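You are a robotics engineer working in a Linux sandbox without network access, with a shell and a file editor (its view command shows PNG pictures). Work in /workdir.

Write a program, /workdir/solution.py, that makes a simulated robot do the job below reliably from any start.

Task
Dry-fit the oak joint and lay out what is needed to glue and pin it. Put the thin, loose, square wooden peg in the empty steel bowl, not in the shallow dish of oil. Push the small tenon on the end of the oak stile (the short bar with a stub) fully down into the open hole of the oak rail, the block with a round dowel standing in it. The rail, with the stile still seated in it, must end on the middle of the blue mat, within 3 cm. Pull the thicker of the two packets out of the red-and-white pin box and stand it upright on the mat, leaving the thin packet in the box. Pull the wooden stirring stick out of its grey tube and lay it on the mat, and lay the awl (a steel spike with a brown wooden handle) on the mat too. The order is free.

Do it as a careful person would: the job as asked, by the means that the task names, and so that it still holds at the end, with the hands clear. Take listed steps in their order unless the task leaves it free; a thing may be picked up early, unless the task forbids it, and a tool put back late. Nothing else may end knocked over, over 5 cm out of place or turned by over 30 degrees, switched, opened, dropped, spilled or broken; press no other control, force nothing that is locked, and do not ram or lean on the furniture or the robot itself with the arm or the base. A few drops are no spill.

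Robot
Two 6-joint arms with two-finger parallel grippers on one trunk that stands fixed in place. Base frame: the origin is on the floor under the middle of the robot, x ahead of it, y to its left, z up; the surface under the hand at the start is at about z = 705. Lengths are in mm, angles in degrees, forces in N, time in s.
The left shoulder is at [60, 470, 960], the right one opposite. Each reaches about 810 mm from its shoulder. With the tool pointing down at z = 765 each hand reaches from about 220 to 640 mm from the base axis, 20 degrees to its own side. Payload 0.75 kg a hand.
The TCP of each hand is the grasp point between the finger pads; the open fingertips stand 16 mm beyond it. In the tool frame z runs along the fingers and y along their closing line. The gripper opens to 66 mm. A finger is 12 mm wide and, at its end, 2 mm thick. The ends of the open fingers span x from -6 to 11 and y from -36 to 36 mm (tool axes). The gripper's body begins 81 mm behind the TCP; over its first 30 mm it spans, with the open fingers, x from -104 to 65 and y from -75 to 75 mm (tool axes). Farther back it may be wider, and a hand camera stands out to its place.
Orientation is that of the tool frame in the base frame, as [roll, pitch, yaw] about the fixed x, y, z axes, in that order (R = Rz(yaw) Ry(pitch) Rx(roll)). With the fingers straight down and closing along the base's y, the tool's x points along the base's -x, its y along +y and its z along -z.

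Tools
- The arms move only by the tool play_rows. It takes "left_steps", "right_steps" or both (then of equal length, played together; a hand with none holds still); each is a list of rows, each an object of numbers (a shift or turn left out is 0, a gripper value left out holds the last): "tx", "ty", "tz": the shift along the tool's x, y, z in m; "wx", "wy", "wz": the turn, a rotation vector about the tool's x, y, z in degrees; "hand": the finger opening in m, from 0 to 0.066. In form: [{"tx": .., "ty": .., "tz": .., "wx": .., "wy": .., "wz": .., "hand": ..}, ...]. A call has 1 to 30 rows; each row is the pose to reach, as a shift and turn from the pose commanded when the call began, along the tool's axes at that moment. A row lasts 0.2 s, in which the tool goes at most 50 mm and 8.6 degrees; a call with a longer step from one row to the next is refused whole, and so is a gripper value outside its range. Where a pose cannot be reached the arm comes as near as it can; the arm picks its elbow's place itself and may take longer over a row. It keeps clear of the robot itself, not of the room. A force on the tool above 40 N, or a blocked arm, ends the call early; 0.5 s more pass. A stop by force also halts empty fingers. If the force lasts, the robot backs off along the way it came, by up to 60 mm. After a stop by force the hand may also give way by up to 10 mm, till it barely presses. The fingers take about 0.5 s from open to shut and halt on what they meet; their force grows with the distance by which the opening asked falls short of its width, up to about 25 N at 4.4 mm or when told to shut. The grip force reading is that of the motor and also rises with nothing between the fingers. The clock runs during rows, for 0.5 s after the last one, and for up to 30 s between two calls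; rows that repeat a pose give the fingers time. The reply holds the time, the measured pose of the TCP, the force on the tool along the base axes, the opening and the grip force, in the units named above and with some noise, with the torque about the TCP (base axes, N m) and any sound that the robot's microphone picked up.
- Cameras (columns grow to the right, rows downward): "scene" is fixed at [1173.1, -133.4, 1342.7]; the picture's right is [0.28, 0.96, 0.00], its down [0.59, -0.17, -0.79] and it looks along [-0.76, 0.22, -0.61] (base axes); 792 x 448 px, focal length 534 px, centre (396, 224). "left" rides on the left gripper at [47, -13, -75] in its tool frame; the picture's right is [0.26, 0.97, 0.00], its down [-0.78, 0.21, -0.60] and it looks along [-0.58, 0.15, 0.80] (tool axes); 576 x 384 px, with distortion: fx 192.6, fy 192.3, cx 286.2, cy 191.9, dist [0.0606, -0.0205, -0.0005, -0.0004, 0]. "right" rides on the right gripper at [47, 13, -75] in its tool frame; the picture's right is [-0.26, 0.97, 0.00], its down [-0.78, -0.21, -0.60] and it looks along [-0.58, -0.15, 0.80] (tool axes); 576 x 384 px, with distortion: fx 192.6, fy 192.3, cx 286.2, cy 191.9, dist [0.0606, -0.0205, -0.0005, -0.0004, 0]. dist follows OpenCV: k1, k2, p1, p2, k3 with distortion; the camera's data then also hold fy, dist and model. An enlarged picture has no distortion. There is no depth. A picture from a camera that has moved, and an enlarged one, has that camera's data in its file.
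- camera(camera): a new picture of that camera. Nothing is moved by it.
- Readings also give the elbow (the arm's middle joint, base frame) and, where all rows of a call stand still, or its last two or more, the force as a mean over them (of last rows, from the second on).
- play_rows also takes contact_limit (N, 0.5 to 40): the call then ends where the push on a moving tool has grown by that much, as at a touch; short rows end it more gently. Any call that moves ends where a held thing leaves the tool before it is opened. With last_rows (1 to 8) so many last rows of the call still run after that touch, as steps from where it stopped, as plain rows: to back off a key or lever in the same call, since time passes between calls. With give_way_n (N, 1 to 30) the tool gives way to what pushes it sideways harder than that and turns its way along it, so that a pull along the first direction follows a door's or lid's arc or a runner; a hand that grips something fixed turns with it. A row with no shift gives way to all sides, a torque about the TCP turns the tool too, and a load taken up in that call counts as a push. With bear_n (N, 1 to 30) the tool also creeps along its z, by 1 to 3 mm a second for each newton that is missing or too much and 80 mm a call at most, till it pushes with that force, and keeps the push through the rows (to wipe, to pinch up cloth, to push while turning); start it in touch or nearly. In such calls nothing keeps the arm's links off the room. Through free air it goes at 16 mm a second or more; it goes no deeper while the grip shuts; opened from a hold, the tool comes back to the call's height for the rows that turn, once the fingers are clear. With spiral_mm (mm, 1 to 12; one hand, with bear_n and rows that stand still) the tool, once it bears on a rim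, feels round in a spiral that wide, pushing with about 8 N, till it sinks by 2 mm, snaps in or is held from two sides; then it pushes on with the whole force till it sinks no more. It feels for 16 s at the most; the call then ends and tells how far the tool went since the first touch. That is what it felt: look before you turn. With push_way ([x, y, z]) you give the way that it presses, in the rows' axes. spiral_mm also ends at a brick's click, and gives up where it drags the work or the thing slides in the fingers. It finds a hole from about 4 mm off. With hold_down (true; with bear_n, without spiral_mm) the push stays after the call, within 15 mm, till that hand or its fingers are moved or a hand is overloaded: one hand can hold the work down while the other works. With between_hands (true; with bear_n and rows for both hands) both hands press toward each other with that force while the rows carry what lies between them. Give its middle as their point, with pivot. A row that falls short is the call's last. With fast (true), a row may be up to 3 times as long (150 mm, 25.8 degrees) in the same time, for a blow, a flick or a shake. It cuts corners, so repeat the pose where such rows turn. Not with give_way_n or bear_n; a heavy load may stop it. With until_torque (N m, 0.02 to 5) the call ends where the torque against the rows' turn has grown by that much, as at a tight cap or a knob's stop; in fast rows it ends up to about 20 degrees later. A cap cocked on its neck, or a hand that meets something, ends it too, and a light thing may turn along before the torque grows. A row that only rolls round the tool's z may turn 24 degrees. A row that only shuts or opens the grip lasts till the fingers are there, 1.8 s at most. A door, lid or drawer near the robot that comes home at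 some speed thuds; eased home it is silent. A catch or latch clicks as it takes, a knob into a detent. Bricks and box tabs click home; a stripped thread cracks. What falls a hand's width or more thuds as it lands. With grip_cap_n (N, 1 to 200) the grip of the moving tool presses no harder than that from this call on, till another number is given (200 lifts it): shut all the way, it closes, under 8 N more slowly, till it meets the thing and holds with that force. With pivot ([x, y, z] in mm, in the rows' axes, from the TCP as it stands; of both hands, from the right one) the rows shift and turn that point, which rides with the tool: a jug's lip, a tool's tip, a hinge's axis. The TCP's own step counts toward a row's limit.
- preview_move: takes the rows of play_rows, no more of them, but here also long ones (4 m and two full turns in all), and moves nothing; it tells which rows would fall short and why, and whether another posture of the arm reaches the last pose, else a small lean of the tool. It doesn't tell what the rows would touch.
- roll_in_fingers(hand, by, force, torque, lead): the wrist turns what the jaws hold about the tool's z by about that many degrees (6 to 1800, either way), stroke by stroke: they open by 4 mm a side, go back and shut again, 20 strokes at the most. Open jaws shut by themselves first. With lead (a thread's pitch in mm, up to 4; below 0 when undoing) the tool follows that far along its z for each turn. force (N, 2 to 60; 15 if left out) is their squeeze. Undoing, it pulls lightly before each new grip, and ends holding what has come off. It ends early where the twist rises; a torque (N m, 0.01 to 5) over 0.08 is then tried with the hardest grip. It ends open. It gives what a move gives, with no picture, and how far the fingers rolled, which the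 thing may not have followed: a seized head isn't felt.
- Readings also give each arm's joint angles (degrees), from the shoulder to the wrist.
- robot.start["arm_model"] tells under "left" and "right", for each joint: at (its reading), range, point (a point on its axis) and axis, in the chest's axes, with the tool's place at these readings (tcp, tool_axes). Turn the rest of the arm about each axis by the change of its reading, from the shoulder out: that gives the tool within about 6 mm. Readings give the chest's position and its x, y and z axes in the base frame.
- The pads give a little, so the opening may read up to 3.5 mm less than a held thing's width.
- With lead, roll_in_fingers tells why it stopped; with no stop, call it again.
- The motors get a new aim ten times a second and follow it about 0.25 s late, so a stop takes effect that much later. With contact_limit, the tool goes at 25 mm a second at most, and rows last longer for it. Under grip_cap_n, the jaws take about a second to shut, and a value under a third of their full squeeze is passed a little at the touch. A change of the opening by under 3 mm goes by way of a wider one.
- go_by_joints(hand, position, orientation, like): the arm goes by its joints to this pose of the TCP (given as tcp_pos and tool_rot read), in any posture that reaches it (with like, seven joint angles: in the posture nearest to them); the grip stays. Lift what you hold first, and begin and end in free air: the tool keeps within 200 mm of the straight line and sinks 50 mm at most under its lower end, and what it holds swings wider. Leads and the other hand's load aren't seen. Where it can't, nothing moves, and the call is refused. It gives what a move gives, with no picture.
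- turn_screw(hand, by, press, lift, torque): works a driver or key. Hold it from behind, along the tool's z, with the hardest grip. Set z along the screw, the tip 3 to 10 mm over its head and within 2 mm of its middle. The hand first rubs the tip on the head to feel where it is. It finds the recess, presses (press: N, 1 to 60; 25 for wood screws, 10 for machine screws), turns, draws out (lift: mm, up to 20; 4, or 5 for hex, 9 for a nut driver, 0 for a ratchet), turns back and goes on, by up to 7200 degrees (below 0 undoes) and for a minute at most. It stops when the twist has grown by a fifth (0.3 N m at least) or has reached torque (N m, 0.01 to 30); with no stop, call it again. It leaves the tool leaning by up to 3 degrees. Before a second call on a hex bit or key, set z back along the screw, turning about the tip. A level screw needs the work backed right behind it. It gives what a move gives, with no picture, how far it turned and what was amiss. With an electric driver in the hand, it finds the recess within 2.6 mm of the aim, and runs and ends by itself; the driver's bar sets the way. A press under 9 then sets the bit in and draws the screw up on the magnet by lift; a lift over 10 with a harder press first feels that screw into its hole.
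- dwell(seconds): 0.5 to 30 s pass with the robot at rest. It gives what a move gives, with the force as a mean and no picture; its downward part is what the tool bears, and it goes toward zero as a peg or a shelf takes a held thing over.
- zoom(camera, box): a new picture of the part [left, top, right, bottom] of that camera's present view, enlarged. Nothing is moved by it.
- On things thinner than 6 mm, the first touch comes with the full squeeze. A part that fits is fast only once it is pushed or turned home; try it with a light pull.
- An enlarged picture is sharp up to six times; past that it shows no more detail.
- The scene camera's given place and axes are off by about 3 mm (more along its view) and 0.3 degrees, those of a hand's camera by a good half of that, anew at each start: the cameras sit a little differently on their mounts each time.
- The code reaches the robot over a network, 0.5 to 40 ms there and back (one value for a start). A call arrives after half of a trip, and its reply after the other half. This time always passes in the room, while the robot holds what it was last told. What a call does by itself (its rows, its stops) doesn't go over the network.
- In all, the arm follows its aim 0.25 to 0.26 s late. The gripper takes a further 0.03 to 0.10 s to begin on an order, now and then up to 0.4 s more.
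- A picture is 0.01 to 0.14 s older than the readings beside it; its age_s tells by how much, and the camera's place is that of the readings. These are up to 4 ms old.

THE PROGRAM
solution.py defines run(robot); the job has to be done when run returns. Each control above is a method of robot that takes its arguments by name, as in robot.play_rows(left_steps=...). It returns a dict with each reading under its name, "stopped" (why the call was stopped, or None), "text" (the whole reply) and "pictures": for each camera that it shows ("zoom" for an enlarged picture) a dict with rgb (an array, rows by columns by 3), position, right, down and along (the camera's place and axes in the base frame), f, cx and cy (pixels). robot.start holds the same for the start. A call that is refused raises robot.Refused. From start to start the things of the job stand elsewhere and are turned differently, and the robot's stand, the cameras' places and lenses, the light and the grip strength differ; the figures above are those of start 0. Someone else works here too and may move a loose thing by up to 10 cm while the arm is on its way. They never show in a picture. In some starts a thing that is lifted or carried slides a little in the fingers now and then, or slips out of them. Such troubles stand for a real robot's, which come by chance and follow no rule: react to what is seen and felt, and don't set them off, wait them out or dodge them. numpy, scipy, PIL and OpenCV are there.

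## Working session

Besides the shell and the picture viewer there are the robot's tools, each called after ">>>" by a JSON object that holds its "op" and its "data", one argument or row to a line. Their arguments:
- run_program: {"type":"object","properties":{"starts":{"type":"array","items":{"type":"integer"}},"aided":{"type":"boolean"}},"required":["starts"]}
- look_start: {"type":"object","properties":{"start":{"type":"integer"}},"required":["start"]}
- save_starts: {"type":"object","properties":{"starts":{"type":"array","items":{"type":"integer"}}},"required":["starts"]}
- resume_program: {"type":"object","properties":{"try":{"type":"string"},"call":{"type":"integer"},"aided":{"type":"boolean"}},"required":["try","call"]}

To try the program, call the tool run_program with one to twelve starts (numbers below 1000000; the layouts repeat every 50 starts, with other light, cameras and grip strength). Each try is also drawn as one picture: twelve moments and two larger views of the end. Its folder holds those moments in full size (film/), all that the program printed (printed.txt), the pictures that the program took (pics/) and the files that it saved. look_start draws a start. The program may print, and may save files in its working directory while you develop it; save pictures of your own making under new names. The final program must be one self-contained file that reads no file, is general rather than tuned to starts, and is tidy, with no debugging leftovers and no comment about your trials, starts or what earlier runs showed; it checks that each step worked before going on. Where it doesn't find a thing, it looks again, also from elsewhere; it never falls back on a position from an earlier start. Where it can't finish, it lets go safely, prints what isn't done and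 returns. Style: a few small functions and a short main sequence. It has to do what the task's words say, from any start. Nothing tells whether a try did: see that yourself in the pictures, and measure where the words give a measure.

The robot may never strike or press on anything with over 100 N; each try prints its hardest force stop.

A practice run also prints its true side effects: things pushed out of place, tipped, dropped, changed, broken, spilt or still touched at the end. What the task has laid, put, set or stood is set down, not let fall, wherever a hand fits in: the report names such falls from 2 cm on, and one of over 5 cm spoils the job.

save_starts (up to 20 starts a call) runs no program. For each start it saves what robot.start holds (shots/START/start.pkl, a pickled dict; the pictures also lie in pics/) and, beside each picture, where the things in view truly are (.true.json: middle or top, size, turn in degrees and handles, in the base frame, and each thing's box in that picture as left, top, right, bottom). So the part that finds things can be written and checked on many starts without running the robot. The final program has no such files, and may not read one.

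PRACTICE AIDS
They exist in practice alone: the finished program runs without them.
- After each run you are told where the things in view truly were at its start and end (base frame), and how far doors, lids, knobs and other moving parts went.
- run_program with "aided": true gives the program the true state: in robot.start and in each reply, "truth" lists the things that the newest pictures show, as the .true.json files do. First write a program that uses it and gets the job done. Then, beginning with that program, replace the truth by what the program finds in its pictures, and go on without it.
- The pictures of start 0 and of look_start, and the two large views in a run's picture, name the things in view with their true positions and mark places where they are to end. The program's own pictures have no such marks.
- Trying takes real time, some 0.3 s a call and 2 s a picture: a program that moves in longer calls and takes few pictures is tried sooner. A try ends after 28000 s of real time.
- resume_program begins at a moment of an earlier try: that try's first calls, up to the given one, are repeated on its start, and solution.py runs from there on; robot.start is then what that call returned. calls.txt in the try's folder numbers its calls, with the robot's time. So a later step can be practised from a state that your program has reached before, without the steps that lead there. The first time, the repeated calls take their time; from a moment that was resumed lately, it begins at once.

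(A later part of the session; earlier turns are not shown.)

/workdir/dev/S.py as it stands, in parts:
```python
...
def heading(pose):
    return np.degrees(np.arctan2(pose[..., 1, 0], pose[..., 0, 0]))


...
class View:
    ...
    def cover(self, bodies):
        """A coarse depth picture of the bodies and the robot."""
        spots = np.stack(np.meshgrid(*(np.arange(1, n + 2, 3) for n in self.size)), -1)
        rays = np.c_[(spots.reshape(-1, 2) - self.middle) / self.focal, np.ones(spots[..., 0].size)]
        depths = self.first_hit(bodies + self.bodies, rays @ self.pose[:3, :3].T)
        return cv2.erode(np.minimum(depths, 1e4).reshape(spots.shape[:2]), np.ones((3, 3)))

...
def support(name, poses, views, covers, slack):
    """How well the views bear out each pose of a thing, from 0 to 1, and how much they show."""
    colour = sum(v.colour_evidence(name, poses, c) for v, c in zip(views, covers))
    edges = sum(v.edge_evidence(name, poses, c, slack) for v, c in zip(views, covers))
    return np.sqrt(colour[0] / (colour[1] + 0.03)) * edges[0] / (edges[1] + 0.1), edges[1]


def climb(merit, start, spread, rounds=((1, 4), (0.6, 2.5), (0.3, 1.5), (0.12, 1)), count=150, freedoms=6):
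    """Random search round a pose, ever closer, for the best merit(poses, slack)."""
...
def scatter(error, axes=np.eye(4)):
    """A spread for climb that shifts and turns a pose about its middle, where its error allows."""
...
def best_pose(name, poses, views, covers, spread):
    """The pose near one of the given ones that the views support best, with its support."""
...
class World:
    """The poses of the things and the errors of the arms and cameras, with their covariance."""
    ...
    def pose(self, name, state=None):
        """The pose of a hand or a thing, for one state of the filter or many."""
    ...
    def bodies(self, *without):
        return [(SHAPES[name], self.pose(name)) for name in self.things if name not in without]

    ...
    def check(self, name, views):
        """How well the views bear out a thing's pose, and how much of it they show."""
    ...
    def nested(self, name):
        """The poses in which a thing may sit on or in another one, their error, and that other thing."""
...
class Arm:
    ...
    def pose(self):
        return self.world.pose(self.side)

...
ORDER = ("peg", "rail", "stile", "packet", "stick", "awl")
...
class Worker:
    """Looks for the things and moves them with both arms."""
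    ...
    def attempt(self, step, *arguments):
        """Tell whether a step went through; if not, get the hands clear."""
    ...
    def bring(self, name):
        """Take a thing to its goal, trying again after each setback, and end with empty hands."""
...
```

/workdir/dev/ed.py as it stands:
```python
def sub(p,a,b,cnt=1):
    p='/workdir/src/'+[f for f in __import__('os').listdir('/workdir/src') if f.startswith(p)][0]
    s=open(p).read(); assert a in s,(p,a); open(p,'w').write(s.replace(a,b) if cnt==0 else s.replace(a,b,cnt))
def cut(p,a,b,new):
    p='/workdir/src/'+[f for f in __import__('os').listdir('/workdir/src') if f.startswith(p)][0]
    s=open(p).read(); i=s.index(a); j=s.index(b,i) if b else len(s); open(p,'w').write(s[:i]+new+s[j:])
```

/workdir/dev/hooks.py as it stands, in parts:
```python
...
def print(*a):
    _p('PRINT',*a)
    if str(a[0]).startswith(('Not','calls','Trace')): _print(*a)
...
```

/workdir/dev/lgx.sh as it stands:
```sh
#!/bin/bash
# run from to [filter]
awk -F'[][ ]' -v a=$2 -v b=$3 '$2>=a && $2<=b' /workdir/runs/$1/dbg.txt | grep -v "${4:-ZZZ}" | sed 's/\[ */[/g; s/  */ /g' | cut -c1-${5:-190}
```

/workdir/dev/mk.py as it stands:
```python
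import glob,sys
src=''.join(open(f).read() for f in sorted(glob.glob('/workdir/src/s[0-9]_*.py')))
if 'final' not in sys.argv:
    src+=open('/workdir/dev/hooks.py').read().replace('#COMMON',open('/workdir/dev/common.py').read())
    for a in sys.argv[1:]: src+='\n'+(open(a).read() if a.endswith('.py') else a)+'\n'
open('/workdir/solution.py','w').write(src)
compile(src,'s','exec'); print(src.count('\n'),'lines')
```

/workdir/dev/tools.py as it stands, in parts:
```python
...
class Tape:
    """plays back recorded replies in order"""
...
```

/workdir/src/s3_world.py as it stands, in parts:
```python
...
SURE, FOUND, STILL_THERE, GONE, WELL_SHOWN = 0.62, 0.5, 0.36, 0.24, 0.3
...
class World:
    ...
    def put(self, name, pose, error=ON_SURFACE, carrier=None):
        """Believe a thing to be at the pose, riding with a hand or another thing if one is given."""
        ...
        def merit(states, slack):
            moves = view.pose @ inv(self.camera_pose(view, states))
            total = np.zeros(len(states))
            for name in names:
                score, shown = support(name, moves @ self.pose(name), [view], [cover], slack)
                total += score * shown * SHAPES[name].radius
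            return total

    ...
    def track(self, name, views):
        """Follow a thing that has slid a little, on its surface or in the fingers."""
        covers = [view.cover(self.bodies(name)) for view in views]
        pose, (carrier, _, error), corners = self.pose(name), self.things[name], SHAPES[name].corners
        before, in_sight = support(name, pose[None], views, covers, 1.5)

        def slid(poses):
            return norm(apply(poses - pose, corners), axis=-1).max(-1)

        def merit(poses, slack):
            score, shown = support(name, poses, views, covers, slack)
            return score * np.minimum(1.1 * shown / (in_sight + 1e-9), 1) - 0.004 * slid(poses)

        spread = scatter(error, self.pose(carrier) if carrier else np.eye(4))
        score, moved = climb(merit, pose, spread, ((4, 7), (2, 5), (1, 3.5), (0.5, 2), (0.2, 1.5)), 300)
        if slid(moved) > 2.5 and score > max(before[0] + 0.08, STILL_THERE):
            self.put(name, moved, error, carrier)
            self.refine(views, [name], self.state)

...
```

```bash
cd /workdir/dev; ./lgx.sh 015_start21 120 148 "slide\|settle" 230; echo; ./lgx.sh 015_start30 33 60 "slide\|settle" 230;  echo; ./lgx.sh 015_start30 212 240 "ZZZ" 230
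```

```text
[120 250s] fingers 66 -> 66.1
[122 253s] fingers 66 -> 66.1
[124 253s] look 123 scene f1393 2.0s mat:0.97/0.66[-1.6 0.3 0.1] rail:0.86/0.77[-2.3 1. 0.2] stile:0.71/0.35[-2.3 0.9 -0.2] box:0.75/0.50[-1.4 1.4 0.6] thin :0.75/0.27[-1.7 1.6 -0. ]
[124 253s] look 124 right f182 2.0s mat:0.96/0.38[-1.6 0.3 0.1] rail:0.88/0.78[-2.3 1. 0.2]
[124 253s] GRIP stile right w 40 grace 0 [357. -229.1 729. ] lean 30 toward -0 x 180 q [51.7 32. 127.9 -92.4 22.2 133.4] site [-12.7 0. 9.2] 0.1s
[126 263s] travel right miss [-1.6 1.1 0.1] [-0. -0.4 0.2] at [327.8 -227.9 776.7] lead [0. 0. 0.3 -0.9 -0.1 0.9] F [1.8, 3.9, 4.5] 
[129 263s] look 127 right f193 2.6s mat:0.91/0.46[-1.5 0.3 0.1] rail:0.57/0.63[-2.2 1. 0.1] stile:0.08/1.00[-1.2 61.8 -0.2]
[129 263s] look 128 scene f2712 2.6s stile:0.00/1.00[-1.2 61.8 -0.2]
[129 263s] look 129 right f359 2.6s mat:0.85/0.25[-1.5 0.3 0.1] stile:0.00/1.00[-1.2 61.8 -0.2]
[129 263s] track stile 0.05/3.00 [369.8 -229.2 719.8] [-1.2 61.8 -0.2] 0.3s
[129 263s] best stile 0.16 [599.9 -184.5 787.8] 94 0.7s [228.9 106.5 67.8]
[129 263s] best stile 0.38 [367.7 -283.2 720. ] 1 2.1s [-3.3 7.8 0. ]
[129 263s] PRINT the stile isn't to be seen
[131 276s] travel right miss [0.2 -0.7 0.5] [-0. 0.1 -0.2] at [300.2 -470.7 1040.5] lead [-0. -1.2 -0.8 0.1 0.2 -0.2] F [0.1, 1.6, -8.3] 
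[136 277s] look 133 scene f916 3.9s mat:0.97/0.56[-1.4 0.3 0.1] rail:0.88/1.00[-2.3 0.9 0.2] bowl:0.90/1.00[-1.2 1.2 -0.6] box:0.79/0.50 packe:0.82/0.28[-1.5 1.1 0.1] thin :0.67/0.30 tube:0.85/0.88[-1.7 1.6 -0.1] stick:0.61/0.35[-
[136 277s] look 134 scene f1127 3.9s bowl:0.92/1.00[-1.2 1.2 -0.6] box:0.80/0.39 packe:0.86/0.45[-1.5 1.1 0.1] thin :0.76/0.41 tube:0.88/0.89[-1.7 1.6 -0.1] stick:0.66/0.50[-3.3 3.3 -0.3] peg:0.85/0.84[-1.2 1.6 -0.3] awl:0.63/1.00
[136 277s] look 135 scene f762 3.9s mat:0.97/1.00[-1.4 0.3 0.1] rail:0.88/0.99[-2.3 0.9 0.2] bowl:0.85/0.52[-1.2 1.2 -0.6] box:0.75/0.80 packe:0.85/0.44[-1.5 1.1 0.1] thin :0.73/0.53 awl:0.63/0.78[-1.4 2.3 -0.8]
[136 277s] look 136 scene f942 3.9s mat:0.97/0.39[-1.4 0.3 0.1] rail:0.88/0.94[-2.3 0.9 0.2] bowl:0.89/1.00[-1.2 1.2 -0.6] box:0.76/0.81 packe:0.86/0.45[-1.5 1.1 0.1] thin :0.77/0.53 tube:0.86/0.88[-1.7 1.6 -0.1] stick:0.65/0.49[-
[136 277s] best stile 0.19 [601.3 -185.8 781.2] 143 0.9s [230.3 136.2 61.2]
[136 277s] best stile 0.76 [367.3 -321.2 720. ] 1 2.3s [-3.7 0.8 0. ]
[136 277s] GRIP stile right w 40 grace 0 [332.9 -322.1 727.3] lean 7 toward 2 x -179 q [31.7 25.8 133.8 -17.8 13.9 40.9] site [-34.9 0. 7.3] 0.0s
[137 290s] travel right miss [-1.2 0.4 -1.7] [0. -0.2 0.3] at [324.5 -321.8 780.1] lead [0. -0.1 0.1 -0.3 -0.1 0.4] F [2.4, 3.1, 5.8] 
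[140 290s] look 138 right f193 2.7s mat:0.93/0.21[-1.4 0.3 0.1] stile:0.67/1.00[-3.1 0.6 -0.1]
[140 290s] look 139 scene f2569 2.7s stile:0.75/0.95[-3.1 0.6 -0.1]
[140 290s] look 140 right f375 2.7s stile:0.73/1.00[-3.1 0.6 -0.1]
[143 295s] look 142 scene f2543 1.8s stile:0.71/0.90[-3.1 0.7 -0.1]
[143 295s] look 143 right f329 1.8s stile:0.65/1.00[-3.1 0.7 -0.1]
[147 303s] fingers 0 -> 39.1

[35 84s] look 34 scene f2800 2.2s rail:0.83/0.58[-2.9 3.9 0.2] peg:0.41/0.26[-2.3 4.2 0. ]
[35 84s] look 35 right f324 2.2s rail:0.86/0.45[-2.9 3.9 0.2] stile:0.76/0.50[-2.3 3.6 -0.2] peg:0.76/0.42[-2.3 4.2 0. ]
[35 84s] track peg 0.59/0.68 [254.7 -165.8 803. ] [-2.3 4.2 0. ] inhand [-8.7 0.1 17.7 178.3 0. 24.3] 0.2s
[35 84s] PLACE peg True 1 [295.2 55.7 719. ] 120 hand [299.4 48.1 736.7] lean 16 toward 120 x 120 0.0s
[36 93s] travel right miss [-1.3 -1.8 -2.3] [-0.3 0. 0.1] at [298.1 46.3 789.4] lead [0.2 -0.4 -0.2 -0.1 -0.3 0.3] F [2.2, 3.5, 4.8] 
[38 93s] look 37 scene f2813 2.2s rail:0.56/0.21[-2. 2.5 0.3] bowl:0.76/0.57[-1.9 2.4 -0.2] tube:0.74/0.39[-2.6 3.2 0.2] peg:0.18/0.45[-2.3 1.8 -0.1]
[38 93s] look 38 right f306 2.2s bowl:0.42/0.56[-1.9 2.4 -0.2] peg:0.79/0.40[-2.3 1.8 0.9]
[38 93s] track peg 0.70/0.77 [297.6 54.7 771.2] [-3.4 3.7 0.2] inhand [-16.8 1.5 12.6 169.2 -6.4 56.4] 0.3s
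[41 93s] look 39 right f193 3.0s bowl:0.96/0.56[-2. 2.5 -0.3] peg:0.90/0.44[-2.4 4.1 0.4]
[41 93s] look 40 scene f2387 3.0s rail:0.58/0.47[-2.2 2.4 0.3] bowl:0.75/0.53[-2. 2.5 -0.3] packe:0.78/0.22[-2.3 3.8 -0. ] tube:0.79/0.74[-2.6 3.2 0.3] stick:0.39/0.16[-3.3 2.8 -0.2] peg:0.38/0.33[-2.4 4.1 0.4]
[41 93s] look 41 right f270 3.0s bowl:0.96/0.56[-2. 2.5 -0.3] peg:0.89/0.45[-2.4 4.1 0.4]
[41 93s] PRINT the hand no longer fits at the peg
[42 104s] PLACE peg False 1 [380. -150. 710.] 90 hand [378.6 -165.9 722.3] lean 36 toward 86 x 86 0.3s
[43 108s] travel right miss [-1.9 -1.1 -1.4] [-0.1 0.1 -0.2] at [376.8 -167. 775.9] lead [-0.1 -0.1 0.1 0.1 -0.4 -0.1] F [2.8, 1.0, 4.9] 
[45 108s] look 44 scene f2813 2.2s rail:0.84/0.16[-2.1 1.9 0.2] peg:0.30/0.46[-0.5 3.8 1.8]
[45 108s] look 45 right f319 2.2s rail:0.67/0.28[-2.1 1.9 0.2] peg:0.67/0.44[-0.5 3.8 1.8]
[45 108s] track peg 0.68/0.93 [375.2 -155.5 764.2] [-0.8 1.5 3.2] inhand [-10. -0.5 14. -173.8 2.4 -31.6] 0.3s
[48 108s] look 46 right f193 3.0s mat:0.96/0.15[-1. 2.5 0. ] rail:0.86/0.53[-2.2 1.7 0.3] peg:0.77/0.40[-1.6 1.8 1.3]
[48 108s] look 47 scene f2800 3.0s rail:0.82/0.17[-2.2 1.7 0.3] peg:0.75/0.46[-1.6 1.8 1.3]
[48 108s] look 48 right f279 3.0s mat:0.95/0.15[-1. 2.5 0. ] rail:0.86/0.40[-2.2 1.7 0.3] peg:0.74/0.41[-1.6 1.8 1.3]
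[51 120s] look 50 scene f2800 2.0s mat:0.94/0.16[-1.2 2.4 0. ] peg:0.64/0.20[-1.1 1.4 1.7]
[51 120s] look 51 right f314 2.0s peg:0.82/0.42[-1.1 1.4 1.7]
[53 126s] fingers 26 -> 25.5
[55 129s] fingers 66 -> 65.7
[57 129s] look 56 scene f2813 2.0s mat:0.94/0.17[-1.2 2.2 -0. ] peg:0.58/0.53[-1.5 1.1 0.1]
[57 129s] look 57 right f396 2.0s rail:0.87/0.17[-2.5 1.4 0.2] peg:0.87/1.00[-1.5 1.1 0.1]
[57 129s] GRIP peg right w 10 grace 0 [380.6 -146. 726.4] lean 7 toward 89 x -92 q [41.5 40. 99.4 12.5 35.4 -51.9] site [1.9 0. 16.3] 0.1s
[59 142s] travel right miss [-2.5 -0.3 -1.5] [0.3 -0.1 0.3] at [377.9 -153.5 779.4] lead [0.1 -0.2 0. -0.3 -0.3 0.5] F [2.0, 1.5, 5.2] 0.5s

[213 392s] travel left miss [-2. 0.5 -0.2] [0.1 -0.2 -0. ] at [456.9 66.5 841.7] lead [0. -0.1 -0.1 -0.3 -0.5 0.1] F [1.8, -4.2, 4.0] 
[216 392s] look 214 left f193 3.2s mat:0.54/0.23[-1. 1.6 0.2] rail:0.10/0.22[-1.4 1.4 0.3] box:0.77/0.44[-2.9 2.8 0.2] packe:0.60/0.63[-3.5 3.1 -0.4] thin :0.54/0.49[-3.2 3.4 -0.6] awl:0.49/1.00[-4.1 4.3 -0.8]
[216 392s] look 215 scene f2380 3.2s bowl:0.28/0.19[-4.2 -0.6 -0.4] box:0.79/0.75[-2.9 2.8 0.2] packe:0.73/0.60[-3.5 3.1 -0.4] thin :0.60/0.57[-3.2 3.4 -0.6]
[216 392s] look 216 left f395 3.2s mat:0.79/0.19[-1. 1.6 0.2] box:0.84/0.49[-2.9 2.8 0.2] packe:0.69/0.63[-3.5 3.1 -0.4] thin :0.68/0.54[-3.2 3.4 -0.6] awl:0.61/0.23[-4.1 4.3 -0.8]
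[217 398s] slide left miss [-1. -0.6 -1.6] [-0.1 -0.3 0. ] at [476.8 65.6 820.8] lead [-0.2 -0.3 -0.8 -0.6 -0.3 0.4] F [-9.2, 11.7, 5.3] 
[219 398s] look 218 scene f2395 2.1s box:0.80/0.74[-2.7 2.5 0.1] packe:0.69/0.59[-3.3 2.7 -0.5] thin :0.63/0.57[-3.1 3.4 -0.7]
[219 398s] look 219 left f383 2.1s box:0.81/0.43[-2.7 2.5 0.1] packe:0.58/0.63[-3.3 2.7 -0.5] thin :0.55/0.50[-3.1 3.4 -0.7] awl:0.66/0.21[-3.7 4. -0.8]
[221 404s] settle left miss [0.3 0.7 -0. ] [0.2 -0.1 0.4] at [478.3 66.5 822.3] lead [0.3 -0.3 -0.8 -0.1 0.4 -0.3] F [-9.3, 14.5, 3.7] 
[222 405s] slide left miss [-0.7 -0.4 -0.7] [0.2 -0.1 0.1] at [497. 65.7 801.7] lead [-0.3 -0.4 -0.6 -0.5 -0.6 -0.1] F [-10.8, 12.1, 6.0] 
[222 405s] settle left miss [-0.7 -0.4 -0.7] [0.2 -0.1 0.1] at [497. 65.7 801.7] lead [-0.3 -0.4 -0.6 -0.5 -0.6 -0.1] F [-10.8, 12.1, 6.0] 
[223 411s] fingers 0 -> 45.7
[224 413s] fingers 60 -> 60.0
[225 414s] slide left miss [-0. -0.3 3.4] [-0.2 -0.1 0.5] at [497.7 65.8 808.3] lead [0. -2.7 0.1 -0.3 0.2 0. ] F [10.6, -14.7, -8.5] 
[227 416s] settle left miss [-0.8 -0.2 -2.1] [-0.1 -0.2 -0.2] at [496.9 65.9 802.9] lead [-0.1 -0.1 -0.9 -0.4 -0.1 0.1] F [-9.4, 10.2, 6.2] 
[228 421s] fingers 0 -> 45.9
[229 424s] fingers 60 -> 59.6
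[230 424s] slide left miss [0.2 -0.7 3.3] [-0.3 -0. 0.4] at [498. 65.3 810.8] lead [-0.1 -2.7 0.2 -0.3 0.3 0. ] F [9.8, -14.5, -8.6] 
[232 426s] settle left miss [0.3 0.1 -0.6] [0.1 -0.1 -0.2] at [498. 66.2 806.8] lead [0.2 -0.2 -0.7 -0.6 -0.1 0.5] F [-10.7, 15.3, 5.3] 
[233 427s] fingers 0 -> 44.0
[234 430s] slide left miss [-0.6 -0.3 -2.9] [0.4 -0.1 0.1] at [497.5 65. 903.8] lead [-0. -3.5 -0.5 -0. -0.3 -0.2] F [0.8, 1.9, -11.7] 
[236 430s] look 235 scene f2171 2.1s bowl:0.72/0.49[-4. -0.7 -0.4] box:0.46/0.42[-4.9 6.2 0.1] packe:0.44/0.80[-2.6 2.8 -0.4] thin :0.58/0.43[-5.4 6. -0.7] peg:0.56/1.00[-3.2 1.4 -0.1]
[236 430s] look 236 left f362 2.1s packe:0.53/0.79[-2.6 2.8 -0.4] thin :0.45/0.32[-5.4 6. -0.7] awl:0.67/0.17[-3.5 3.9 -0.8]
[236 430s] PLACE packet True 1 [489.1 -108.4 752. ] 135 hand [466.7 -85.9 805.2] lean 45 toward -44 x 136 0.2s
[237 437s] travel left miss [-1.4 1.7 -9.7] [0.3 -0.9 0.1] at [465.3 -84.2 850.5] lead [0.1 -1.1 0. 0.3 -0.6 -0.6] F [3.5, -4.0, 3.1] 
[239 437s] look 238 scene f1909 2.3s mat:0.93/0.20[-0.9 1.8 0.2] rail:0.77/0.24[-1.3 1.4 0.4] stile:0.66/0.67[-0.9 2. 1. ] box:0.57/0.72[-4.8 5.9 0.1] packe:0.86/0.87[-1.9 1.7 1.6] thin :0.58/0.57[-5.4 5.8 -0.8]
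[239 437s] look 239 left f341 2.3s mat:0.83/0.44[-0.9 1.8 0.2] rail:0.34/0.31[-1.3 1.4 0.4] stile:0.50/0.24[-0.9 2. 1. ] packe:0.74/0.78[-1.9 1.7 1.6]
```

```bash
cd /workdir/dev; sed -n 58,80p tools.py; cat common.py; cat > d20.py <<'EOF'
from tools import *
import S,sys
for run in sys.argv[1:]:
    T=Tape(run); W=Worker(T); w=W.world; cnt=[0]
    old=World.review
    class Stop(Exception): pass
    def rev(s,views,names=()):
        old(s,views,names)
        if list(names)==['stick'] and 'stick' in s.stowed:
            tr=T.truth['stick']; P=s.pose('stick')
            def d(P): return f'{(P-tr)[:3,3]-(s.pose("tube")-T.truth["tube"])[:3,3]} head {heading(P):.0f} axis {P[:3,0]*100}'
            print(run,T.n,'now',d(P),'%.2f'%s.check('stick',views)[0])
            covers=[v.cover(s.bodies('mat','stick')) for v in views]
            poses,error,carrier=s.nested('stick')[0]
            sc,Q=best_pose('stick',poses,views,covers,scatter(error)); print('      search',d(Q),f'{sc:.2f}', 'now by same merit %.2f'%support('stick',P[None],views,covers,1)[0][0],flush=True)
            cnt[0]+=1
            if cnt[0]==2: raise Stop
    World.review=rev
    try:
        W.attempt(W.survey,2)
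        for n in ORDER: W.bring(n)
    except Stop: pass
    World.review=old
EOF
export OMP_NUM_THREADS=1 OPENBLAS_NUM_THREADS=1; python3 -c "import tools"; (timeout 550 python3 d20.py 015_start5 015_start18 015_start8 > /tmp/a.txt 2>&1 &); timeout 550 python3 d20.py 015_start21 015_start39 > /tmp/b.txt 2>&1; sleep 100; cat /tmp/a.txt /tmp/b.txt
```

```text
    def __init__(s,run):
        R=Replay(run); s.log,s.start,s.truth,s.n=R.log,R.start,dict(R.truth),0
    def __getattr__(s,k):
        def f(**kw):
            pic=k in('camera','zoom')
            if not pic and s.log[s.n][1] in('camera','zoom'): return s.last
            while pic and s.log[s.n][1] not in('camera','zoom'): s.n+=1
            r=dict(s.log[s.n][3]); s.n+=1
            if r.get('pictures'): r['pictures']={c:dict(p,rgb=cv2.imdecode(p['rgb'],1)) for c,p in r['pictures'].items()}
            if not pic: s.last=r
            s.truth.update(truth_poses(r.get('truth') or []))
            return r
        return f
def surveyed(run):
    import S
    T=Tape(run); W=Worker(T); V=[]; old=W.world.look
    def look(*a): v=old(*a); V.extend(v); return v
    W.world.look=look; W.survey(2); return T,W.world,V
NAMES={'square oak peg':'peg','steel parts dish':'bowl','tenoned oak stile':'stile','dowelled oak rail':'rail','thick pin packet':'packet','thin pin packet':'thin packet','stirring stick':'stick','marking awl':'awl','stick holder':'tube','panel pin box':'box','non-slip mat':'mat'}
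def truth_poses(things):
    W={}
    for t in things:
        if t['name']=='top side of the mat': W['mat']=shift(*t['top'])@shift(0,0,-2)@turn('z',90)
        n=NAMES.get(t['name'])
        if not n: continue
        off={'rail':180,'mat':180,'awl':90}.get(n,90)
        W[n]=shift(*t['centre'])@turn('z',t['yaw']+off)
        if n=='stick': W[n]=shift(*t['centre'])@turn('y',90+t['tilt'])
        if n=='awl': W[n]=shift(z=-4)@W[n]@turn('y',4)
    return W
def draw(v,w,robot=True):
    im=(np.clip(cv2.cvtColor(v.lab/np.float32([1,1.5,1.5]),cv2.COLOR_Lab2RGB),0,1)*255).astype(np.uint8)
    B=w.bodies(); eye=v.pose[:3,3]
    for k,(sh,T) in enumerate(B+(v.bodies if robot else [])):
        keep=sh.outline(apply(inv(T),eye[None]))[0]; P=apply(T,sh.edge[keep])
        P=P[v.pixels(P)[1]&(v.first_hit(B+v.bodies,P-eye)>.995)]
        for u in v.project(P)[0]: cv2.circle(im,tuple(np.round(u).astype(int)),0 if k<len(B) else 2,(0,255,0) if k<len(B) else (255,0,255),-1)
    return im
015_start5 198 now [-2.2  0.5 -1.2] head -177 axis [-19.4  -1.  -98.1] 0.55
      search [-0.2  0.8 -1.2] head -179 axis [-16.2  -0.2 -98.7] 0.61 now by same merit 0.47
015_start5 201 now [-2.   0.4 -1.2] head -178 axis [-18.9  -0.8 -98.2] 0.56
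      search [-0.3 -0.2 -0.2] head -178 axis [-15.6  -0.4 -98.8] 0.58 now by same merit 0.47
015_start18 169 now [-0.9  0.1  0. ] head -178 axis [-16.3  -0.6 -98.7] 0.63
      search [ 0.4 -0.1  0.1] head -178 axis [-14.7  -0.4 -98.9] 0.61 now by same merit 0.59
015_start18 172 now [-0.8  0.1  0. ] head -179 axis [-16.2  -0.4 -98.7] 0.56
      search [-0.9  1.1 -0.5] head 177 axis [-16.4   0.8 -98.7] 0.53 now by same merit 0.55
the stile isn't to be seen
015_start21 228 now [-1.1  0.4 -0.2] head -179 axis [-16.3  -0.2 -98.7] 0.64
      search [ 0.1  0.6 -0.5] head 179 axis [-16.3   0.4 -98.7] 0.61 now by same merit 0.61
015_start21 231 now [-1.   0.4 -0.1] head -179 axis [-16.3  -0.2 -98.7] 0.57
      search [-0.5  0.  -0.2] head 179 axis [-16.3   0.2 -98.7] 0.56 now by same merit 0.55
015_start39 249 now [-0.5  0.2 -0.2] head -179 axis [-15.7  -0.2 -98.8] 0.56
      search [-0.5  0.3 -0.2] head 179 axis [-16.1   0.3 -98.7] 0.55 now by same merit 0.54
015_start39 252 now [-0.4  0.2 -0.2] head -179 axis [-15.7  -0.2 -98.8] 0.51
      search [-0.1  0.1  0. ] head 180 axis [-15.2   0.1 -98.8] 0.55 now by same merit 0.52
```

```bash
cd /workdir/dev; cat > e_tmp.py <<'EOF'
from ed import *
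sub('s3','''        score, moved = climb(merit, pose, spread, ((4, 7), (2, 5), (1, 3.5), (0.5, 2), (0.2, 1.5)), 300)
        if slid(moved) > 2.5 and score > max(before[0] + 0.08, STILL_THERE):
            self.put(name, moved, error, carrier)
''','''        moves = [climb(merit, pose, spread, ((4, 7), (2, 5), (1, 3.5), (0.5, 2), (0.2, 1.5)), 300)[1]]
        if name in self.stowed:
            moves += [best_pose(name, poses, views, covers, spread)[1] for poses, _, _ in self.nested(name)]
        scores = merit(np.array(moves), 1.5)
        moved = moves[scores.argmax()]
        if slid(moved) > 2.5 and scores.max() > max(before[0] + 0.06, STILL_THERE):
            self.put(name, moved, error, carrier)
''')
EOF
python3 e_tmp.py; sed -i 's/head {heading(P):.0f} axis/roll {np.degrees(np.arctan2(P[0,1],P[1,1])):.0f} axis/' d20.py; export OMP_NUM_THREADS=1 OPENBLAS_NUM_THREADS=1; python3 -c "import tools"; (timeout 550 python3 d20.py 015_start5  > /tmp/a.txt 2>&1 &); timeout 550 python3 d20.py 015_start8 > /tmp/b.txt 2>&1; sleep 30; cat /tmp/a.txt /tmp/b.txt
```

```text
015_start5 198 now [-0.9 -1.2 -0.5] roll 4 axis [-14.2   3.1 -98.9] 0.54
      search [-1.1 -2.  -0.5] roll 8 axis [-15.2   1.2 -98.8] 0.49 now by same merit 0.49
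015_start8 207 now [-1.   0.6 -0.2] roll -2 axis [-15.9  -0.2 -98.7] 0.68
      search [-2.2  0.3 -0.2] roll -1 axis [-17.8  -0.5 -98.4] 0.64 now by same merit 0.63
015_start8 210 now [-1.   0.5 -0.2] roll -2 axis [-15.9  -0.1 -98.7] 0.57
      search [-1.8  0.8 -0.2] roll -4 axis [-16.6   0.3 -98.6] 0.57 now by same merit 0.56
```

```bash
cd /workdir/dev; python3 mk.py; cp -r ../src src_bak2
```

```text
1540 lines
```

>>> {"op": "run_program", "data": {
  "starts": [51,54,56,59,66,67,82,85],
  "aided": true
}}

```text
start 51: the program ran to its end; ended at 627 s after 317 calls; force stops 0; side effects: none; picture: runs/016_start51/film.png
truly, at the start (base frame, mm): square oak peg middle [403.0, -111.0, 750.0], turned -86.0 degrees; steel parts dish middle [312.0, 121.0, 728.0], turned 106.0 degrees; tenoned oak stile middle [322.0, -230.0, 720.0], turned -90.0 degrees; rail mortise top [414.0, -122.0, 717.0], turned -90.0 degrees; dowelled oak rail middle [414.0, -82.0, 725.0], turned -90.0 degrees; top side of the mat top [580.0, -160.0, 709.0], turned -90.0 degrees; thick pin packet middle [578.0, 114.0, 752.0], turned -90.0 degrees; stirring stick middle [435.0, 240.0, 808.0], turned -90.0 degrees; marking awl middle [692.0, 267.0, 725.0], turned -145.0 degrees; tight dowel middle [414.0, -42.0, 761.0], slid to 0.0 (shut 0.0, open 20.0); stick holder middle [420.0, 240.0, 760.0], turned -90.0 degrees; non-slip mat middle [580.0, -160.0, 707.0], turned -90.0 degrees; thin pin packet middle [610.0, 75.0, 763.0], turned -90.0 degrees; panel pin box middle [590.0, 100.0, 742.0], turned -90.0 degrees
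truly, at the end (base frame, mm): square oak peg middle [312.0, 121.0, 717.0], turned -29.0 degrees; steel parts dish middle [312.0, 121.0, 728.0], turned 106.0 degrees; tenoned oak stile middle [561.0, -192.0, 781.0], turned 60.0 degrees; rail mortise top [560.0, -193.0, 721.0], turned -120.0 degrees; dowelled oak rail middle [580.0, -158.0, 729.0], turned -120.0 degrees; thick pin packet middle [531.0, -59.0, 752.0], turned -150.0 degrees; stirring stick middle [502.0, -200.0, 712.0], turned 0.0 degrees; marking awl middle [599.0, -289.0, 729.0], turned -90.0 degrees; stick holder middle [422.0, 239.0, 760.0], turned -90.0 degrees
truly, parts that move: tight dowel slides from 0 (shut) to 20 (open) mm: 0 at the start, 0 to 0 on the way, 0 at the end; sander switch turns from -12 (shut) to 12 (open) degrees: -12 at the start, -12 to -12 on the way, -12 at the end; moisture meter key slides from 0 (shut) to 2 (open) mm: -0 at the start, -0 to -0 on the way, -0 at the end; abrasives drawer slides from 0 (shut) to 380 (open) mm: 0 at the start, 0 to 0 on the way, 0 at the end; marking drawer slides from 0 (shut) to 380 (open) mm: 0 at the start, 0 to 0 on the way, 0 at the end; tapes drawer slides from 0 (shut) to 380 (open) mm: 0 at the start, 0 to 0 on the way, 0 at the end
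calls 317 sim 627.0 cpu 326

start 54: the program ran to its end; ended at 597 s after 307 calls; force stops 0; side effects: none; picture: runs/016_start54/film.png
truly, at the start (base frame, mm): square oak peg middle [472.0, -123.0, 750.0], turned -86.0 degrees; steel parts dish middle [393.0, 123.0, 728.0], turned 11.0 degrees; tenoned oak stile middle [372.0, -180.0, 720.0], turned -90.0 degrees; rail mortise top [483.0, -134.0, 717.0], turned -90.0 degrees; dowelled oak rail middle [483.0, -94.0, 725.0], turned -90.0 degrees; top side of the mat top [630.0, -110.0, 709.0], turned -90.0 degrees; thick pin packet middle [628.0, 164.0, 752.0], turned -90.0 degrees; stirring stick middle [485.0, 290.0, 808.0], turned -90.0 degrees; marking awl middle [573.0, 305.0, 725.0], turned -13.0 degrees; tight dowel middle [483.0, -54.0, 761.0], slid to 0.0 (shut 0.0, open 20.0); stick holder middle [470.0, 290.0, 760.0], turned -90.0 degrees; thin pin packet middle [660.0, 125.0, 763.0], turned -90.0 degrees; panel pin box middle [640.0, 150.0, 742.0], turned -90.0 degrees
truly, at the end (base frame, mm): square oak peg middle [392.0, 113.0, 717.0], turned -13.0 degrees; steel parts dish middle [390.0, 114.0, 728.0], turned 12.0 degrees; tenoned oak stile middle [596.0, -116.0, 781.0], turned 105.0 degrees; rail mortise top [595.0, -118.0, 721.0], turned -165.0 degrees; dowelled oak rail middle [634.0, -108.0, 729.0], turned -165.0 degrees; top side of the mat top [630.0, -110.0, 709.0], turned -90.0 degrees; thick pin packet middle [600.0, -10.0, 752.0], turned -120.0 degrees; stirring stick middle [632.0, -199.0, 712.0], turned -60.0 degrees; marking awl middle [653.0, -238.0, 729.0], turned 106.0 degrees; stick holder middle [473.0, 290.0, 760.0], turned -90.0 degrees
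truly, parts that move: tight dowel slides from 0 (shut) to 20 (open) mm: 0 at the start, 0 to 0 on the way, 0 at the end; abrasives drawer slides from 0 (shut) to 380 (open) mm: 0 at the start, 0 to 0 on the way, 0 at the end; marking drawer slides from 0 (shut) to 380 (open) mm: 0 at the start, 0 to 0 on the way, 0 at the end; tapes drawer slides from 0 (shut) to 380 (open) mm: 0 at the start, 0 to 0 on the way, 0 at the end; sander switch turns from -12 (shut) to 12 (open) degrees: -12 at the start, -12 to -12 on the way, -12 at the end
calls 307 sim 596.5 cpu 297

start 56: the program ran to its end; ended at 589 s after 312 calls; force stops 0; side effects: none; picture: runs/016_start56/film.png
truly, at the start (base frame, mm): square oak peg middle [412.0, -155.0, 750.0], turned -86.0 degrees; steel parts dish middle [395.0, 34.0, 728.0], turned -3.0 degrees; tenoned oak stile middle [322.0, -280.0, 720.0], turned -90.0 degrees; rail mortise top [423.0, -166.0, 717.0], turned -90.0 degrees; dowelled oak rail middle [423.0, -126.0, 725.0], turned -90.0 degrees; top side of the mat top [580.0, -210.0, 709.0], turned -90.0 degrees; thick pin packet middle [578.0, 64.0, 752.0], turned -90.0 degrees; stirring stick middle [435.0, 190.0, 808.0], turned -90.0 degrees; marking awl middle [544.0, 270.0, 725.0], turned -80.0 degrees; tight dowel middle [423.0, -86.0, 761.0], slid to 0.0 (shut 0.0, open 20.0); stick holder middle [420.0, 190.0, 760.0], turned -90.0 degrees; non-slip mat middle [580.0, -210.0, 707.0], turned -90.0 degrees; thin pin packet middle [610.0, 25.0, 763.0], turned -90.0 degrees; panel pin box middle [590.0, 50.0, 742.0], turned -90.0 degrees; glue brush middle [670.0, -510.0, 713.0], turned 8.0 degrees
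truly, at the end (base frame, mm): square oak peg middle [396.0, 32.0, 717.0], turned -30.0 degrees; steel parts dish middle [395.0, 33.0, 728.0], turned -3.0 degrees; tenoned oak stile middle [553.0, -236.0, 781.0], turned 45.0 degrees; rail mortise top [553.0, -237.0, 721.0], turned -136.0 degrees; dowelled oak rail middle [581.0, -209.0, 729.0], turned -136.0 degrees; top side of the mat top [580.0, -210.0, 709.0], turned -90.0 degrees; thick pin packet middle [531.0, -112.0, 752.0], turned -150.0 degrees; stirring stick middle [582.0, -299.0, 712.0], turned -60.0 degrees; marking awl middle [602.0, -340.0, 729.0], turned 105.0 degrees; stick holder middle [420.0, 190.0, 760.0], turned -90.0 degrees
truly, parts that move: tight dowel slides from 0 (shut) to 20 (open) mm: 0 at the start, 0 to 0 on the way, 0 at the end; abrasives drawer slides from 0 (shut) to 380 (open) mm: 0 at the start, 0 to 0 on the way, 0 at the end; tapes drawer slides from 0 (shut) to 380 (open) mm: 0 at the start, 0 to 0 on the way, 0 at the end; sander switch turns from -12 (shut) to 12 (open) degrees: -12 at the start, -12 to -12 on the way, -12 at the end; moisture meter key slides from 0 (shut) to 2 (open) mm: -0 at the start, -0 to -0 on the way, -0 at the end
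calls 312 sim 588.4 cpu 292

start 59: the program ran to its end; ended at 638 s after 339 calls; force stops 0; side effects: none; picture: runs/016_start59/film.png
truly, at the start (base frame, mm): square oak peg middle [261.0, -86.0, 750.0], turned -86.0 degrees; steel parts dish middle [343.0, 133.0, 728.0], turned -96.0 degrees; tenoned oak stile middle [323.0, -180.0, 720.0], turned -90.0 degrees; rail mortise top [272.0, -97.0, 717.0], turned -90.0 degrees; dowelled oak rail middle [272.0, -57.0, 725.0], turned -90.0 degrees; top side of the mat top [580.0, -110.0, 709.0], turned -90.0 degrees; thick pin packet middle [578.0, 164.0, 752.0], turned -90.0 degrees; stirring stick middle [435.0, 290.0, 808.0], turned -90.0 degrees; marking awl middle [673.0, 364.0, 725.0], turned -136.0 degrees; stick holder middle [420.0, 290.0, 760.0], turned -90.0 degrees; tight dowel middle [272.0, -17.0, 761.0], slid to 0.0 (shut 0.0, open 20.0); thin pin packet middle [610.0, 125.0, 763.0], turned -90.0 degrees; panel pin box middle [590.0, 150.0, 742.0], turned -90.0 degrees; non-slip mat middle [580.0, -110.0, 707.0], turned -90.0 degrees
truly, at the end (base frame, mm): square oak peg middle [343.0, 132.0, 717.0], turned -135.0 degrees; steel parts dish middle [344.0, 132.0, 728.0], turned -96.0 degrees; tenoned oak stile middle [563.0, -143.0, 781.0], turned 150.0 degrees; rail mortise top [562.0, -144.0, 721.0], turned -120.0 degrees; dowelled oak rail middle [582.0, -109.0, 729.0], turned -120.0 degrees; top side of the mat top [581.0, -110.0, 709.0], turned -90.0 degrees; thick pin packet middle [531.0, -10.0, 752.0], turned -165.0 degrees; stirring stick middle [503.0, -159.0, 712.0], turned 0.0 degrees; marking awl middle [601.0, -239.0, 729.0], turned -89.0 degrees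; stick holder middle [420.0, 290.0, 760.0], turned -90.0 degrees
truly, parts that move: tight dowel slides from 0 (shut) to 20 (open) mm: 0 at the start, 0 to 0 on the way, 0 at the end; abrasives drawer slides from 0 (shut) to 380 (open) mm: 0 at the start, 0 to 0 on the way, 0 at the end; marking drawer slides from 0 (shut) to 380 (open) mm: 0 at the start, 0 to 0 on the way, 0 at the end; tapes drawer slides from 0 (shut) to 380 (open) mm: 0 at the start, 0 to 0 on the way, 0 at the end; sander switch turns from -12 (shut) to 12 (open) degrees: -12 at the start, -12 to -12 on the way, -12 at the end; moisture meter key slides from 0 (shut) to 2 (open) mm: -0 at the start, -0 to -0 on the way, -0 at the end
calls 339 sim 637.8 cpu 326

start 66: the program ran to its end; ended at 531 s after 266 calls; force stops 0; side effects: stir stick is still touched; picture: runs/016_start66/film.png
truly, at the start (base frame, mm): square oak peg middle [439.0, -64.0, 750.0], turned -86.0 degrees; steel parts dish middle [354.0, 256.0, 728.0], turned 86.0 degrees; tenoned oak stile middle [372.0, -180.0, 720.0], turned -90.0 degrees; rail mortise top [450.0, -75.0, 717.0], turned -90.0 degrees; dowelled oak rail middle [450.0, -35.0, 725.0], turned -90.0 degrees; top side of the mat top [630.0, -110.0, 709.0], turned -90.0 degrees; thick pin packet middle [628.0, 164.0, 752.0], turned -90.0 degrees; stirring stick middle [485.0, 290.0, 808.0], turned -90.0 degrees; marking awl middle [656.0, 347.0, 725.0], turned 23.0 degrees; stick holder middle [470.0, 290.0, 760.0], turned -90.0 degrees; tight dowel middle [450.0, 5.0, 761.0], slid to 0.0 (shut 0.0, open 20.0); thin pin packet middle [660.0, 125.0, 763.0], turned -90.0 degrees; panel pin box middle [640.0, 150.0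, 742.0], turned -90.0 degrees
truly, at the end (base frame, mm): square oak peg middle [354.0, 258.0, 717.0], turned 55.0 degrees; steel parts dish middle [353.0, 256.0, 728.0], turned 87.0 degrees; tenoned oak stile middle [595.0, -120.0, 781.0], turned 105.0 degrees; rail mortise top [594.0, -121.0, 721.0], turned -165.0 degrees; dowelled oak rail middle [633.0, -111.0, 729.0], turned -165.0 degrees; top side of the mat top [630.0, -110.0, 709.0], turned -90.0 degrees; thick pin packet middle [592.0, -12.0, 752.0], turned -136.0 degrees; stirring stick middle [521.0, 289.0, 936.0], turned -94.0 degrees; marking awl middle [656.0, 347.0, 725.0], turned 23.0 degrees; stick holder middle [474.0, 289.0, 760.0], turned -91.0 degrees; thin pin packet middle [659.0, 129.0, 763.0], turned -92.0 degrees; panel pin box middle [640.0, 153.0, 742.0], turned -91.0 degrees; sander switch middle [900.0, 155.0, 786.0], turned to -12.0 degrees (shut -12.0, open 12.0)
truly, parts that move: tight dowel slides from 0 (shut) to 20 (open) mm: 0 at the start, 0 to 0 on the way, 0 at the end; abrasives drawer slides from 0 (shut) to 380 (open) mm: 0 at the start, 0 to 0 on the way, 0 at the end; tapes drawer slides from 0 (shut) to 380 (open) mm: 0 at the start, 0 to 0 on the way, 0 at the end; sander switch turns from -12 (shut) to 12 (open) degrees: -12 at the start, -12 to -12 on the way, -12 at the end
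Traceback (most recent call last):
  File "solution.py", line 1537, in run
    try: _run(_R)
         ~~~~^^^^
  File "solution.py", line 1447, in run
    worker.bring(name)
    ~~~~~~~~~~~~^^^^^^
  File "solution.py", line 1437, in bring
    self.setbacks[name] += not self.attempt(self.move, name)
                               ~~~~~~~~~~~~^^^^^^^^^^^^^^^^^
  File "solution.py", line 1415, in attempt
    step(*arguments)
    ~~~~^^^^^^^^^^^^
  File "solution.py", line 1430, in move
    self.set_down(name)
    ~~~~~~~~~~~~~^^^^^^
  File "solution.py", line 1320, in set_down
    pose, final, grace = choose_place(world, arm.side, name, arm.width, self.setbacks[name])
                         ~~~~~~~~~~~~^^^^^^^^^^^^^^^^^^^^^^^^^^^^^^^^^^^^^^^^^^^^^^^^^^^^^^^
  File "solution.py", line 1532, in choose_place
    def choose_place(w,s,n,g,k): _snap(w,'p'+n); return _cp(w,s,n,g,k)
                                                        ~~~^^^^^^^^^^^
  File "solution.py", line 1493, in new
    t=_time.process_time(); r=old(*a,**k); after(r,_time.process_time()-t,*a,**k); return r
                              ~~~^^^^^^^^
  File "solution.py", line 1172, in choose_place
    ends, costs = targets(world, name)
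                  ~~~~~~~^^^^^^^^^^^^^
  File "solution.py", line 1092, in goals
    top = shift(*world.pose("mat")[:2, 3], TABLE + 4) @ turn("z", heading(world.pose("mat")))
                 ~~~~~~~~~~^^^^^^^
  File "solution.py", line 527, in pose
    carrier, pose, _ = self.things[name]
                       ~~~~~~~~~~~^^^^^^
KeyError: 'mat'

calls 266 sim 531.3 cpu 263

start 67: the program ran to its end; ended at 933 s after 465 calls; force stops 0; side effects: none; picture: runs/016_start67/film.png
truly, at the start (base frame, mm): square oak peg middle [309.0, -34.0, 750.0], turned -86.0 degrees; steel parts dish middle [301.0, 145.0, 728.0], turned 3.0 degrees; tenoned oak stile middle [272.0, -180.0, 720.0], turned -90.0 degrees; rail mortise top [320.0, -45.0, 717.0], turned -90.0 degrees; dowelled oak rail middle [320.0, -5.0, 725.0], turned -90.0 degrees; top side of the mat top [530.0, -110.0, 709.0], turned -90.0 degrees; thick pin packet middle [528.0, 164.0, 752.0], turned -90.0 degrees; stirring stick middle [385.0, 290.0, 808.0], turned -90.0 degrees; marking awl middle [642.0, 231.0, 725.0], turned -2.0 degrees; tight dowel middle [320.0, 35.0, 761.0], slid to 0.0 (shut 0.0, open 20.0); stick holder middle [370.0, 290.0, 760.0], turned -90.0 degrees; non-slip mat middle [530.0, -110.0, 707.0], turned -90.0 degrees; thin pin packet middle [560.0, 125.0, 763.0], turned -90.0 degrees; panel pin box middle [540.0, 150.0, 742.0], turned -90.0 degrees
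truly, at the end (base frame, mm): square oak peg middle [302.0, 145.0, 717.0], turned -151.0 degrees; steel parts dish middle [301.0, 145.0, 728.0], turned 3.0 degrees; tenoned oak stile middle [512.0, -141.0, 781.0], turned 60.0 degrees; rail mortise top [511.0, -142.0, 721.0], turned -120.0 degrees; dowelled oak rail middle [531.0, -108.0, 729.0], turned -120.0 degrees; top side of the mat top [530.0, -109.0, 709.0], turned -90.0 degrees; thick pin packet middle [470.0, -10.0, 752.0], turned 180.0 degrees; stirring stick middle [562.0, -168.0, 712.0], turned -30.0 degrees; marking awl middle [286.0, -31.0, 725.0], turned -1.0 degrees; stick holder middle [370.0, 290.0, 760.0], turned -90.0 degrees
truly, parts that move: tight dowel slides from 0 (shut) to 20 (open) mm: 0 at the start, 0 to 0 on the way, 0 at the end; abrasives drawer slides from 0 (shut) to 380 (open) mm: 0 at the start, 0 to 0 on the way, 0 at the end; sander switch turns from -12 (shut) to 12 (open) degrees: -12 at the start, -12 to -12 on the way, -12 at the end
Not done: awl
calls 465 sim 932.6 cpu 493

start 82: the program ran to its end; ended at 650 s after 360 calls; force stops 0; side effects: none; picture: runs/016_start82/film.png
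truly, at the start (base frame, mm): square oak peg middle [416.0, -157.0, 750.0], turned -86.0 degrees; steel parts dish middle [312.0, 223.0, 728.0], turned -78.0 degrees; tenoned oak stile middle [322.0, -180.0, 720.0], turned -90.0 degrees; rail mortise top [427.0, -168.0, 717.0], turned -90.0 degrees; dowelled oak rail middle [427.0, -128.0, 725.0], turned -90.0 degrees; top side of the mat top [580.0, -110.0, 709.0], turned -90.0 degrees; thick pin packet middle [578.0, 164.0, 752.0], turned -90.0 degrees; stirring stick middle [435.0, 290.0, 808.0], turned -90.0 degrees; marking awl middle [612.0, 347.0, 725.0], turned -140.0 degrees; tight dowel middle [427.0, -88.0, 761.0], slid to 0.0 (shut 0.0, open 20.0); stick holder middle [420.0, 290.0, 760.0], turned -90.0 degrees; non-slip mat middle [580.0, -110.0, 707.0], turned -90.0 degrees; thin pin packet middle [610.0, 125.0, 763.0], turned -90.0 degrees; panel pin box middle [590.0, 150.0, 742.0], turned -90.0 degrees
truly, at the end (base frame, mm): square oak peg middle [312.0, 222.0, 717.0], turned 45.0 degrees; steel parts dish middle [313.0, 222.0, 728.0], turned -78.0 degrees; tenoned oak stile middle [563.0, -144.0, 781.0], turned 150.0 degrees; rail mortise top [561.0, -145.0, 721.0], turned -120.0 degrees; dowelled oak rail middle [581.0, -110.0, 729.0], turned -120.0 degrees; top side of the mat top [580.0, -110.0, 709.0], turned -90.0 degrees; thick pin packet middle [529.0, -10.0, 752.0], turned -165.0 degrees; stirring stick middle [503.0, -159.0, 712.0], turned 0.0 degrees; marking awl middle [601.0, -238.0, 729.0], turned -90.0 degrees; stick holder middle [421.0, 289.0, 760.0], turned -90.0 degrees
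truly, parts that move: tight dowel slides from 0 (shut) to 20 (open) mm: 0 at the start, 0 to 0 on the way, 0 at the end; abrasives drawer slides from 0 (shut) to 380 (open) mm: 0 at the start, 0 to 0 on the way, 0 at the end; tapes drawer slides from 0 (shut) to 380 (open) mm: 0 at the start, 0 to 0 on the way, 0 at the end; sander switch turns from -12 (shut) to 12 (open) degrees: -12 at the start, -12 to -12 on the way, -12 at the end; moisture meter key slides from 0 (shut) to 2 (open) mm: -0 at the start, -0 to -0 on the way, -0 at the end
calls 360 sim 649.8 cpu 318

start 85: the program ran to its end; ended at 653 s after 351 calls; force stops 0; side effects: none; picture: runs/016_start85/film.png
truly, at the start (base frame, mm): square oak peg middle [411.0, -152.0, 750.0], turned -86.0 degrees; steel parts dish middle [359.0, 229.0, 728.0], turned 88.0 degrees; tenoned oak stile middle [373.0, -230.0, 720.0], turned -90.0 degrees; rail mortise top [422.0, -163.0, 717.0], turned -90.0 degrees; dowelled oak rail middle [422.0, -123.0, 725.0], turned -90.0 degrees; top side of the mat top [630.0, -160.0, 709.0], turned -90.0 degrees; thick pin packet middle [628.0, 114.0, 752.0], turned -90.0 degrees; stirring stick middle [485.0, 240.0, 808.0], turned -90.0 degrees; marking awl middle [674.0, 302.0, 725.0], turned 23.0 degrees; tight dowel middle [422.0, -83.0, 761.0], slid to 0.0 (shut 0.0, open 20.0); stick holder middle [470.0, 240.0, 760.0], turned -90.0 degrees; thin pin packet middle [660.0, 75.0, 763.0], turned -90.0 degrees; panel pin box middle [640.0, 100.0, 742.0], turned -90.0 degrees; non-slip mat middle [630.0, -160.0, 707.0], turned -90.0 degrees
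truly, at the end (base frame, mm): square oak peg middle [360.0, 230.0, 717.0], turned 47.0 degrees; steel parts dish middle [359.0, 229.0, 728.0], turned 88.0 degrees; tenoned oak stile middle [593.0, -159.0, 781.0], turned 90.0 degrees; rail mortise top [592.0, -159.0, 721.0], turned 180.0 degrees; dowelled oak rail middle [632.0, -159.0, 729.0], turned 180.0 degrees; top side of the mat top [630.0, -160.0, 709.0], turned -90.0 degrees; thick pin packet middle [589.0, -53.0, 752.0], turned -121.0 degrees; stirring stick middle [629.0, -281.0, 712.0], turned -75.0 degrees; marking awl middle [611.0, -230.0, 729.0], turned -76.0 degrees; stick holder middle [471.0, 240.0, 760.0], turned -90.0 degrees
truly, parts that move: tight dowel slides from 0 (shut) to 20 (open) mm: 0 at the start, 0 to 0 on the way, 0 at the end; abrasives drawer slides from 0 (shut) to 380 (open) mm: 0 at the start, 0 to 0 on the way, 0 at the end; marking drawer slides from 0 (shut) to 380 (open) mm: 0 at the start, 0 to 0 on the way, 0 at the end; tapes drawer slides from 0 (shut) to 380 (open) mm: 0 at the start, 0 to 0 on the way, 0 at the end; sander switch turns from -12 (shut) to 12 (open) degrees: -12 at the start, -12 to -12 on the way, -12 at the end; moisture meter key slides from 0 (shut) to 2 (open) mm: -0 at the start, -0 to -0 on the way, -0 at the end
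calls 351 sim 652.4 cpu 312
```

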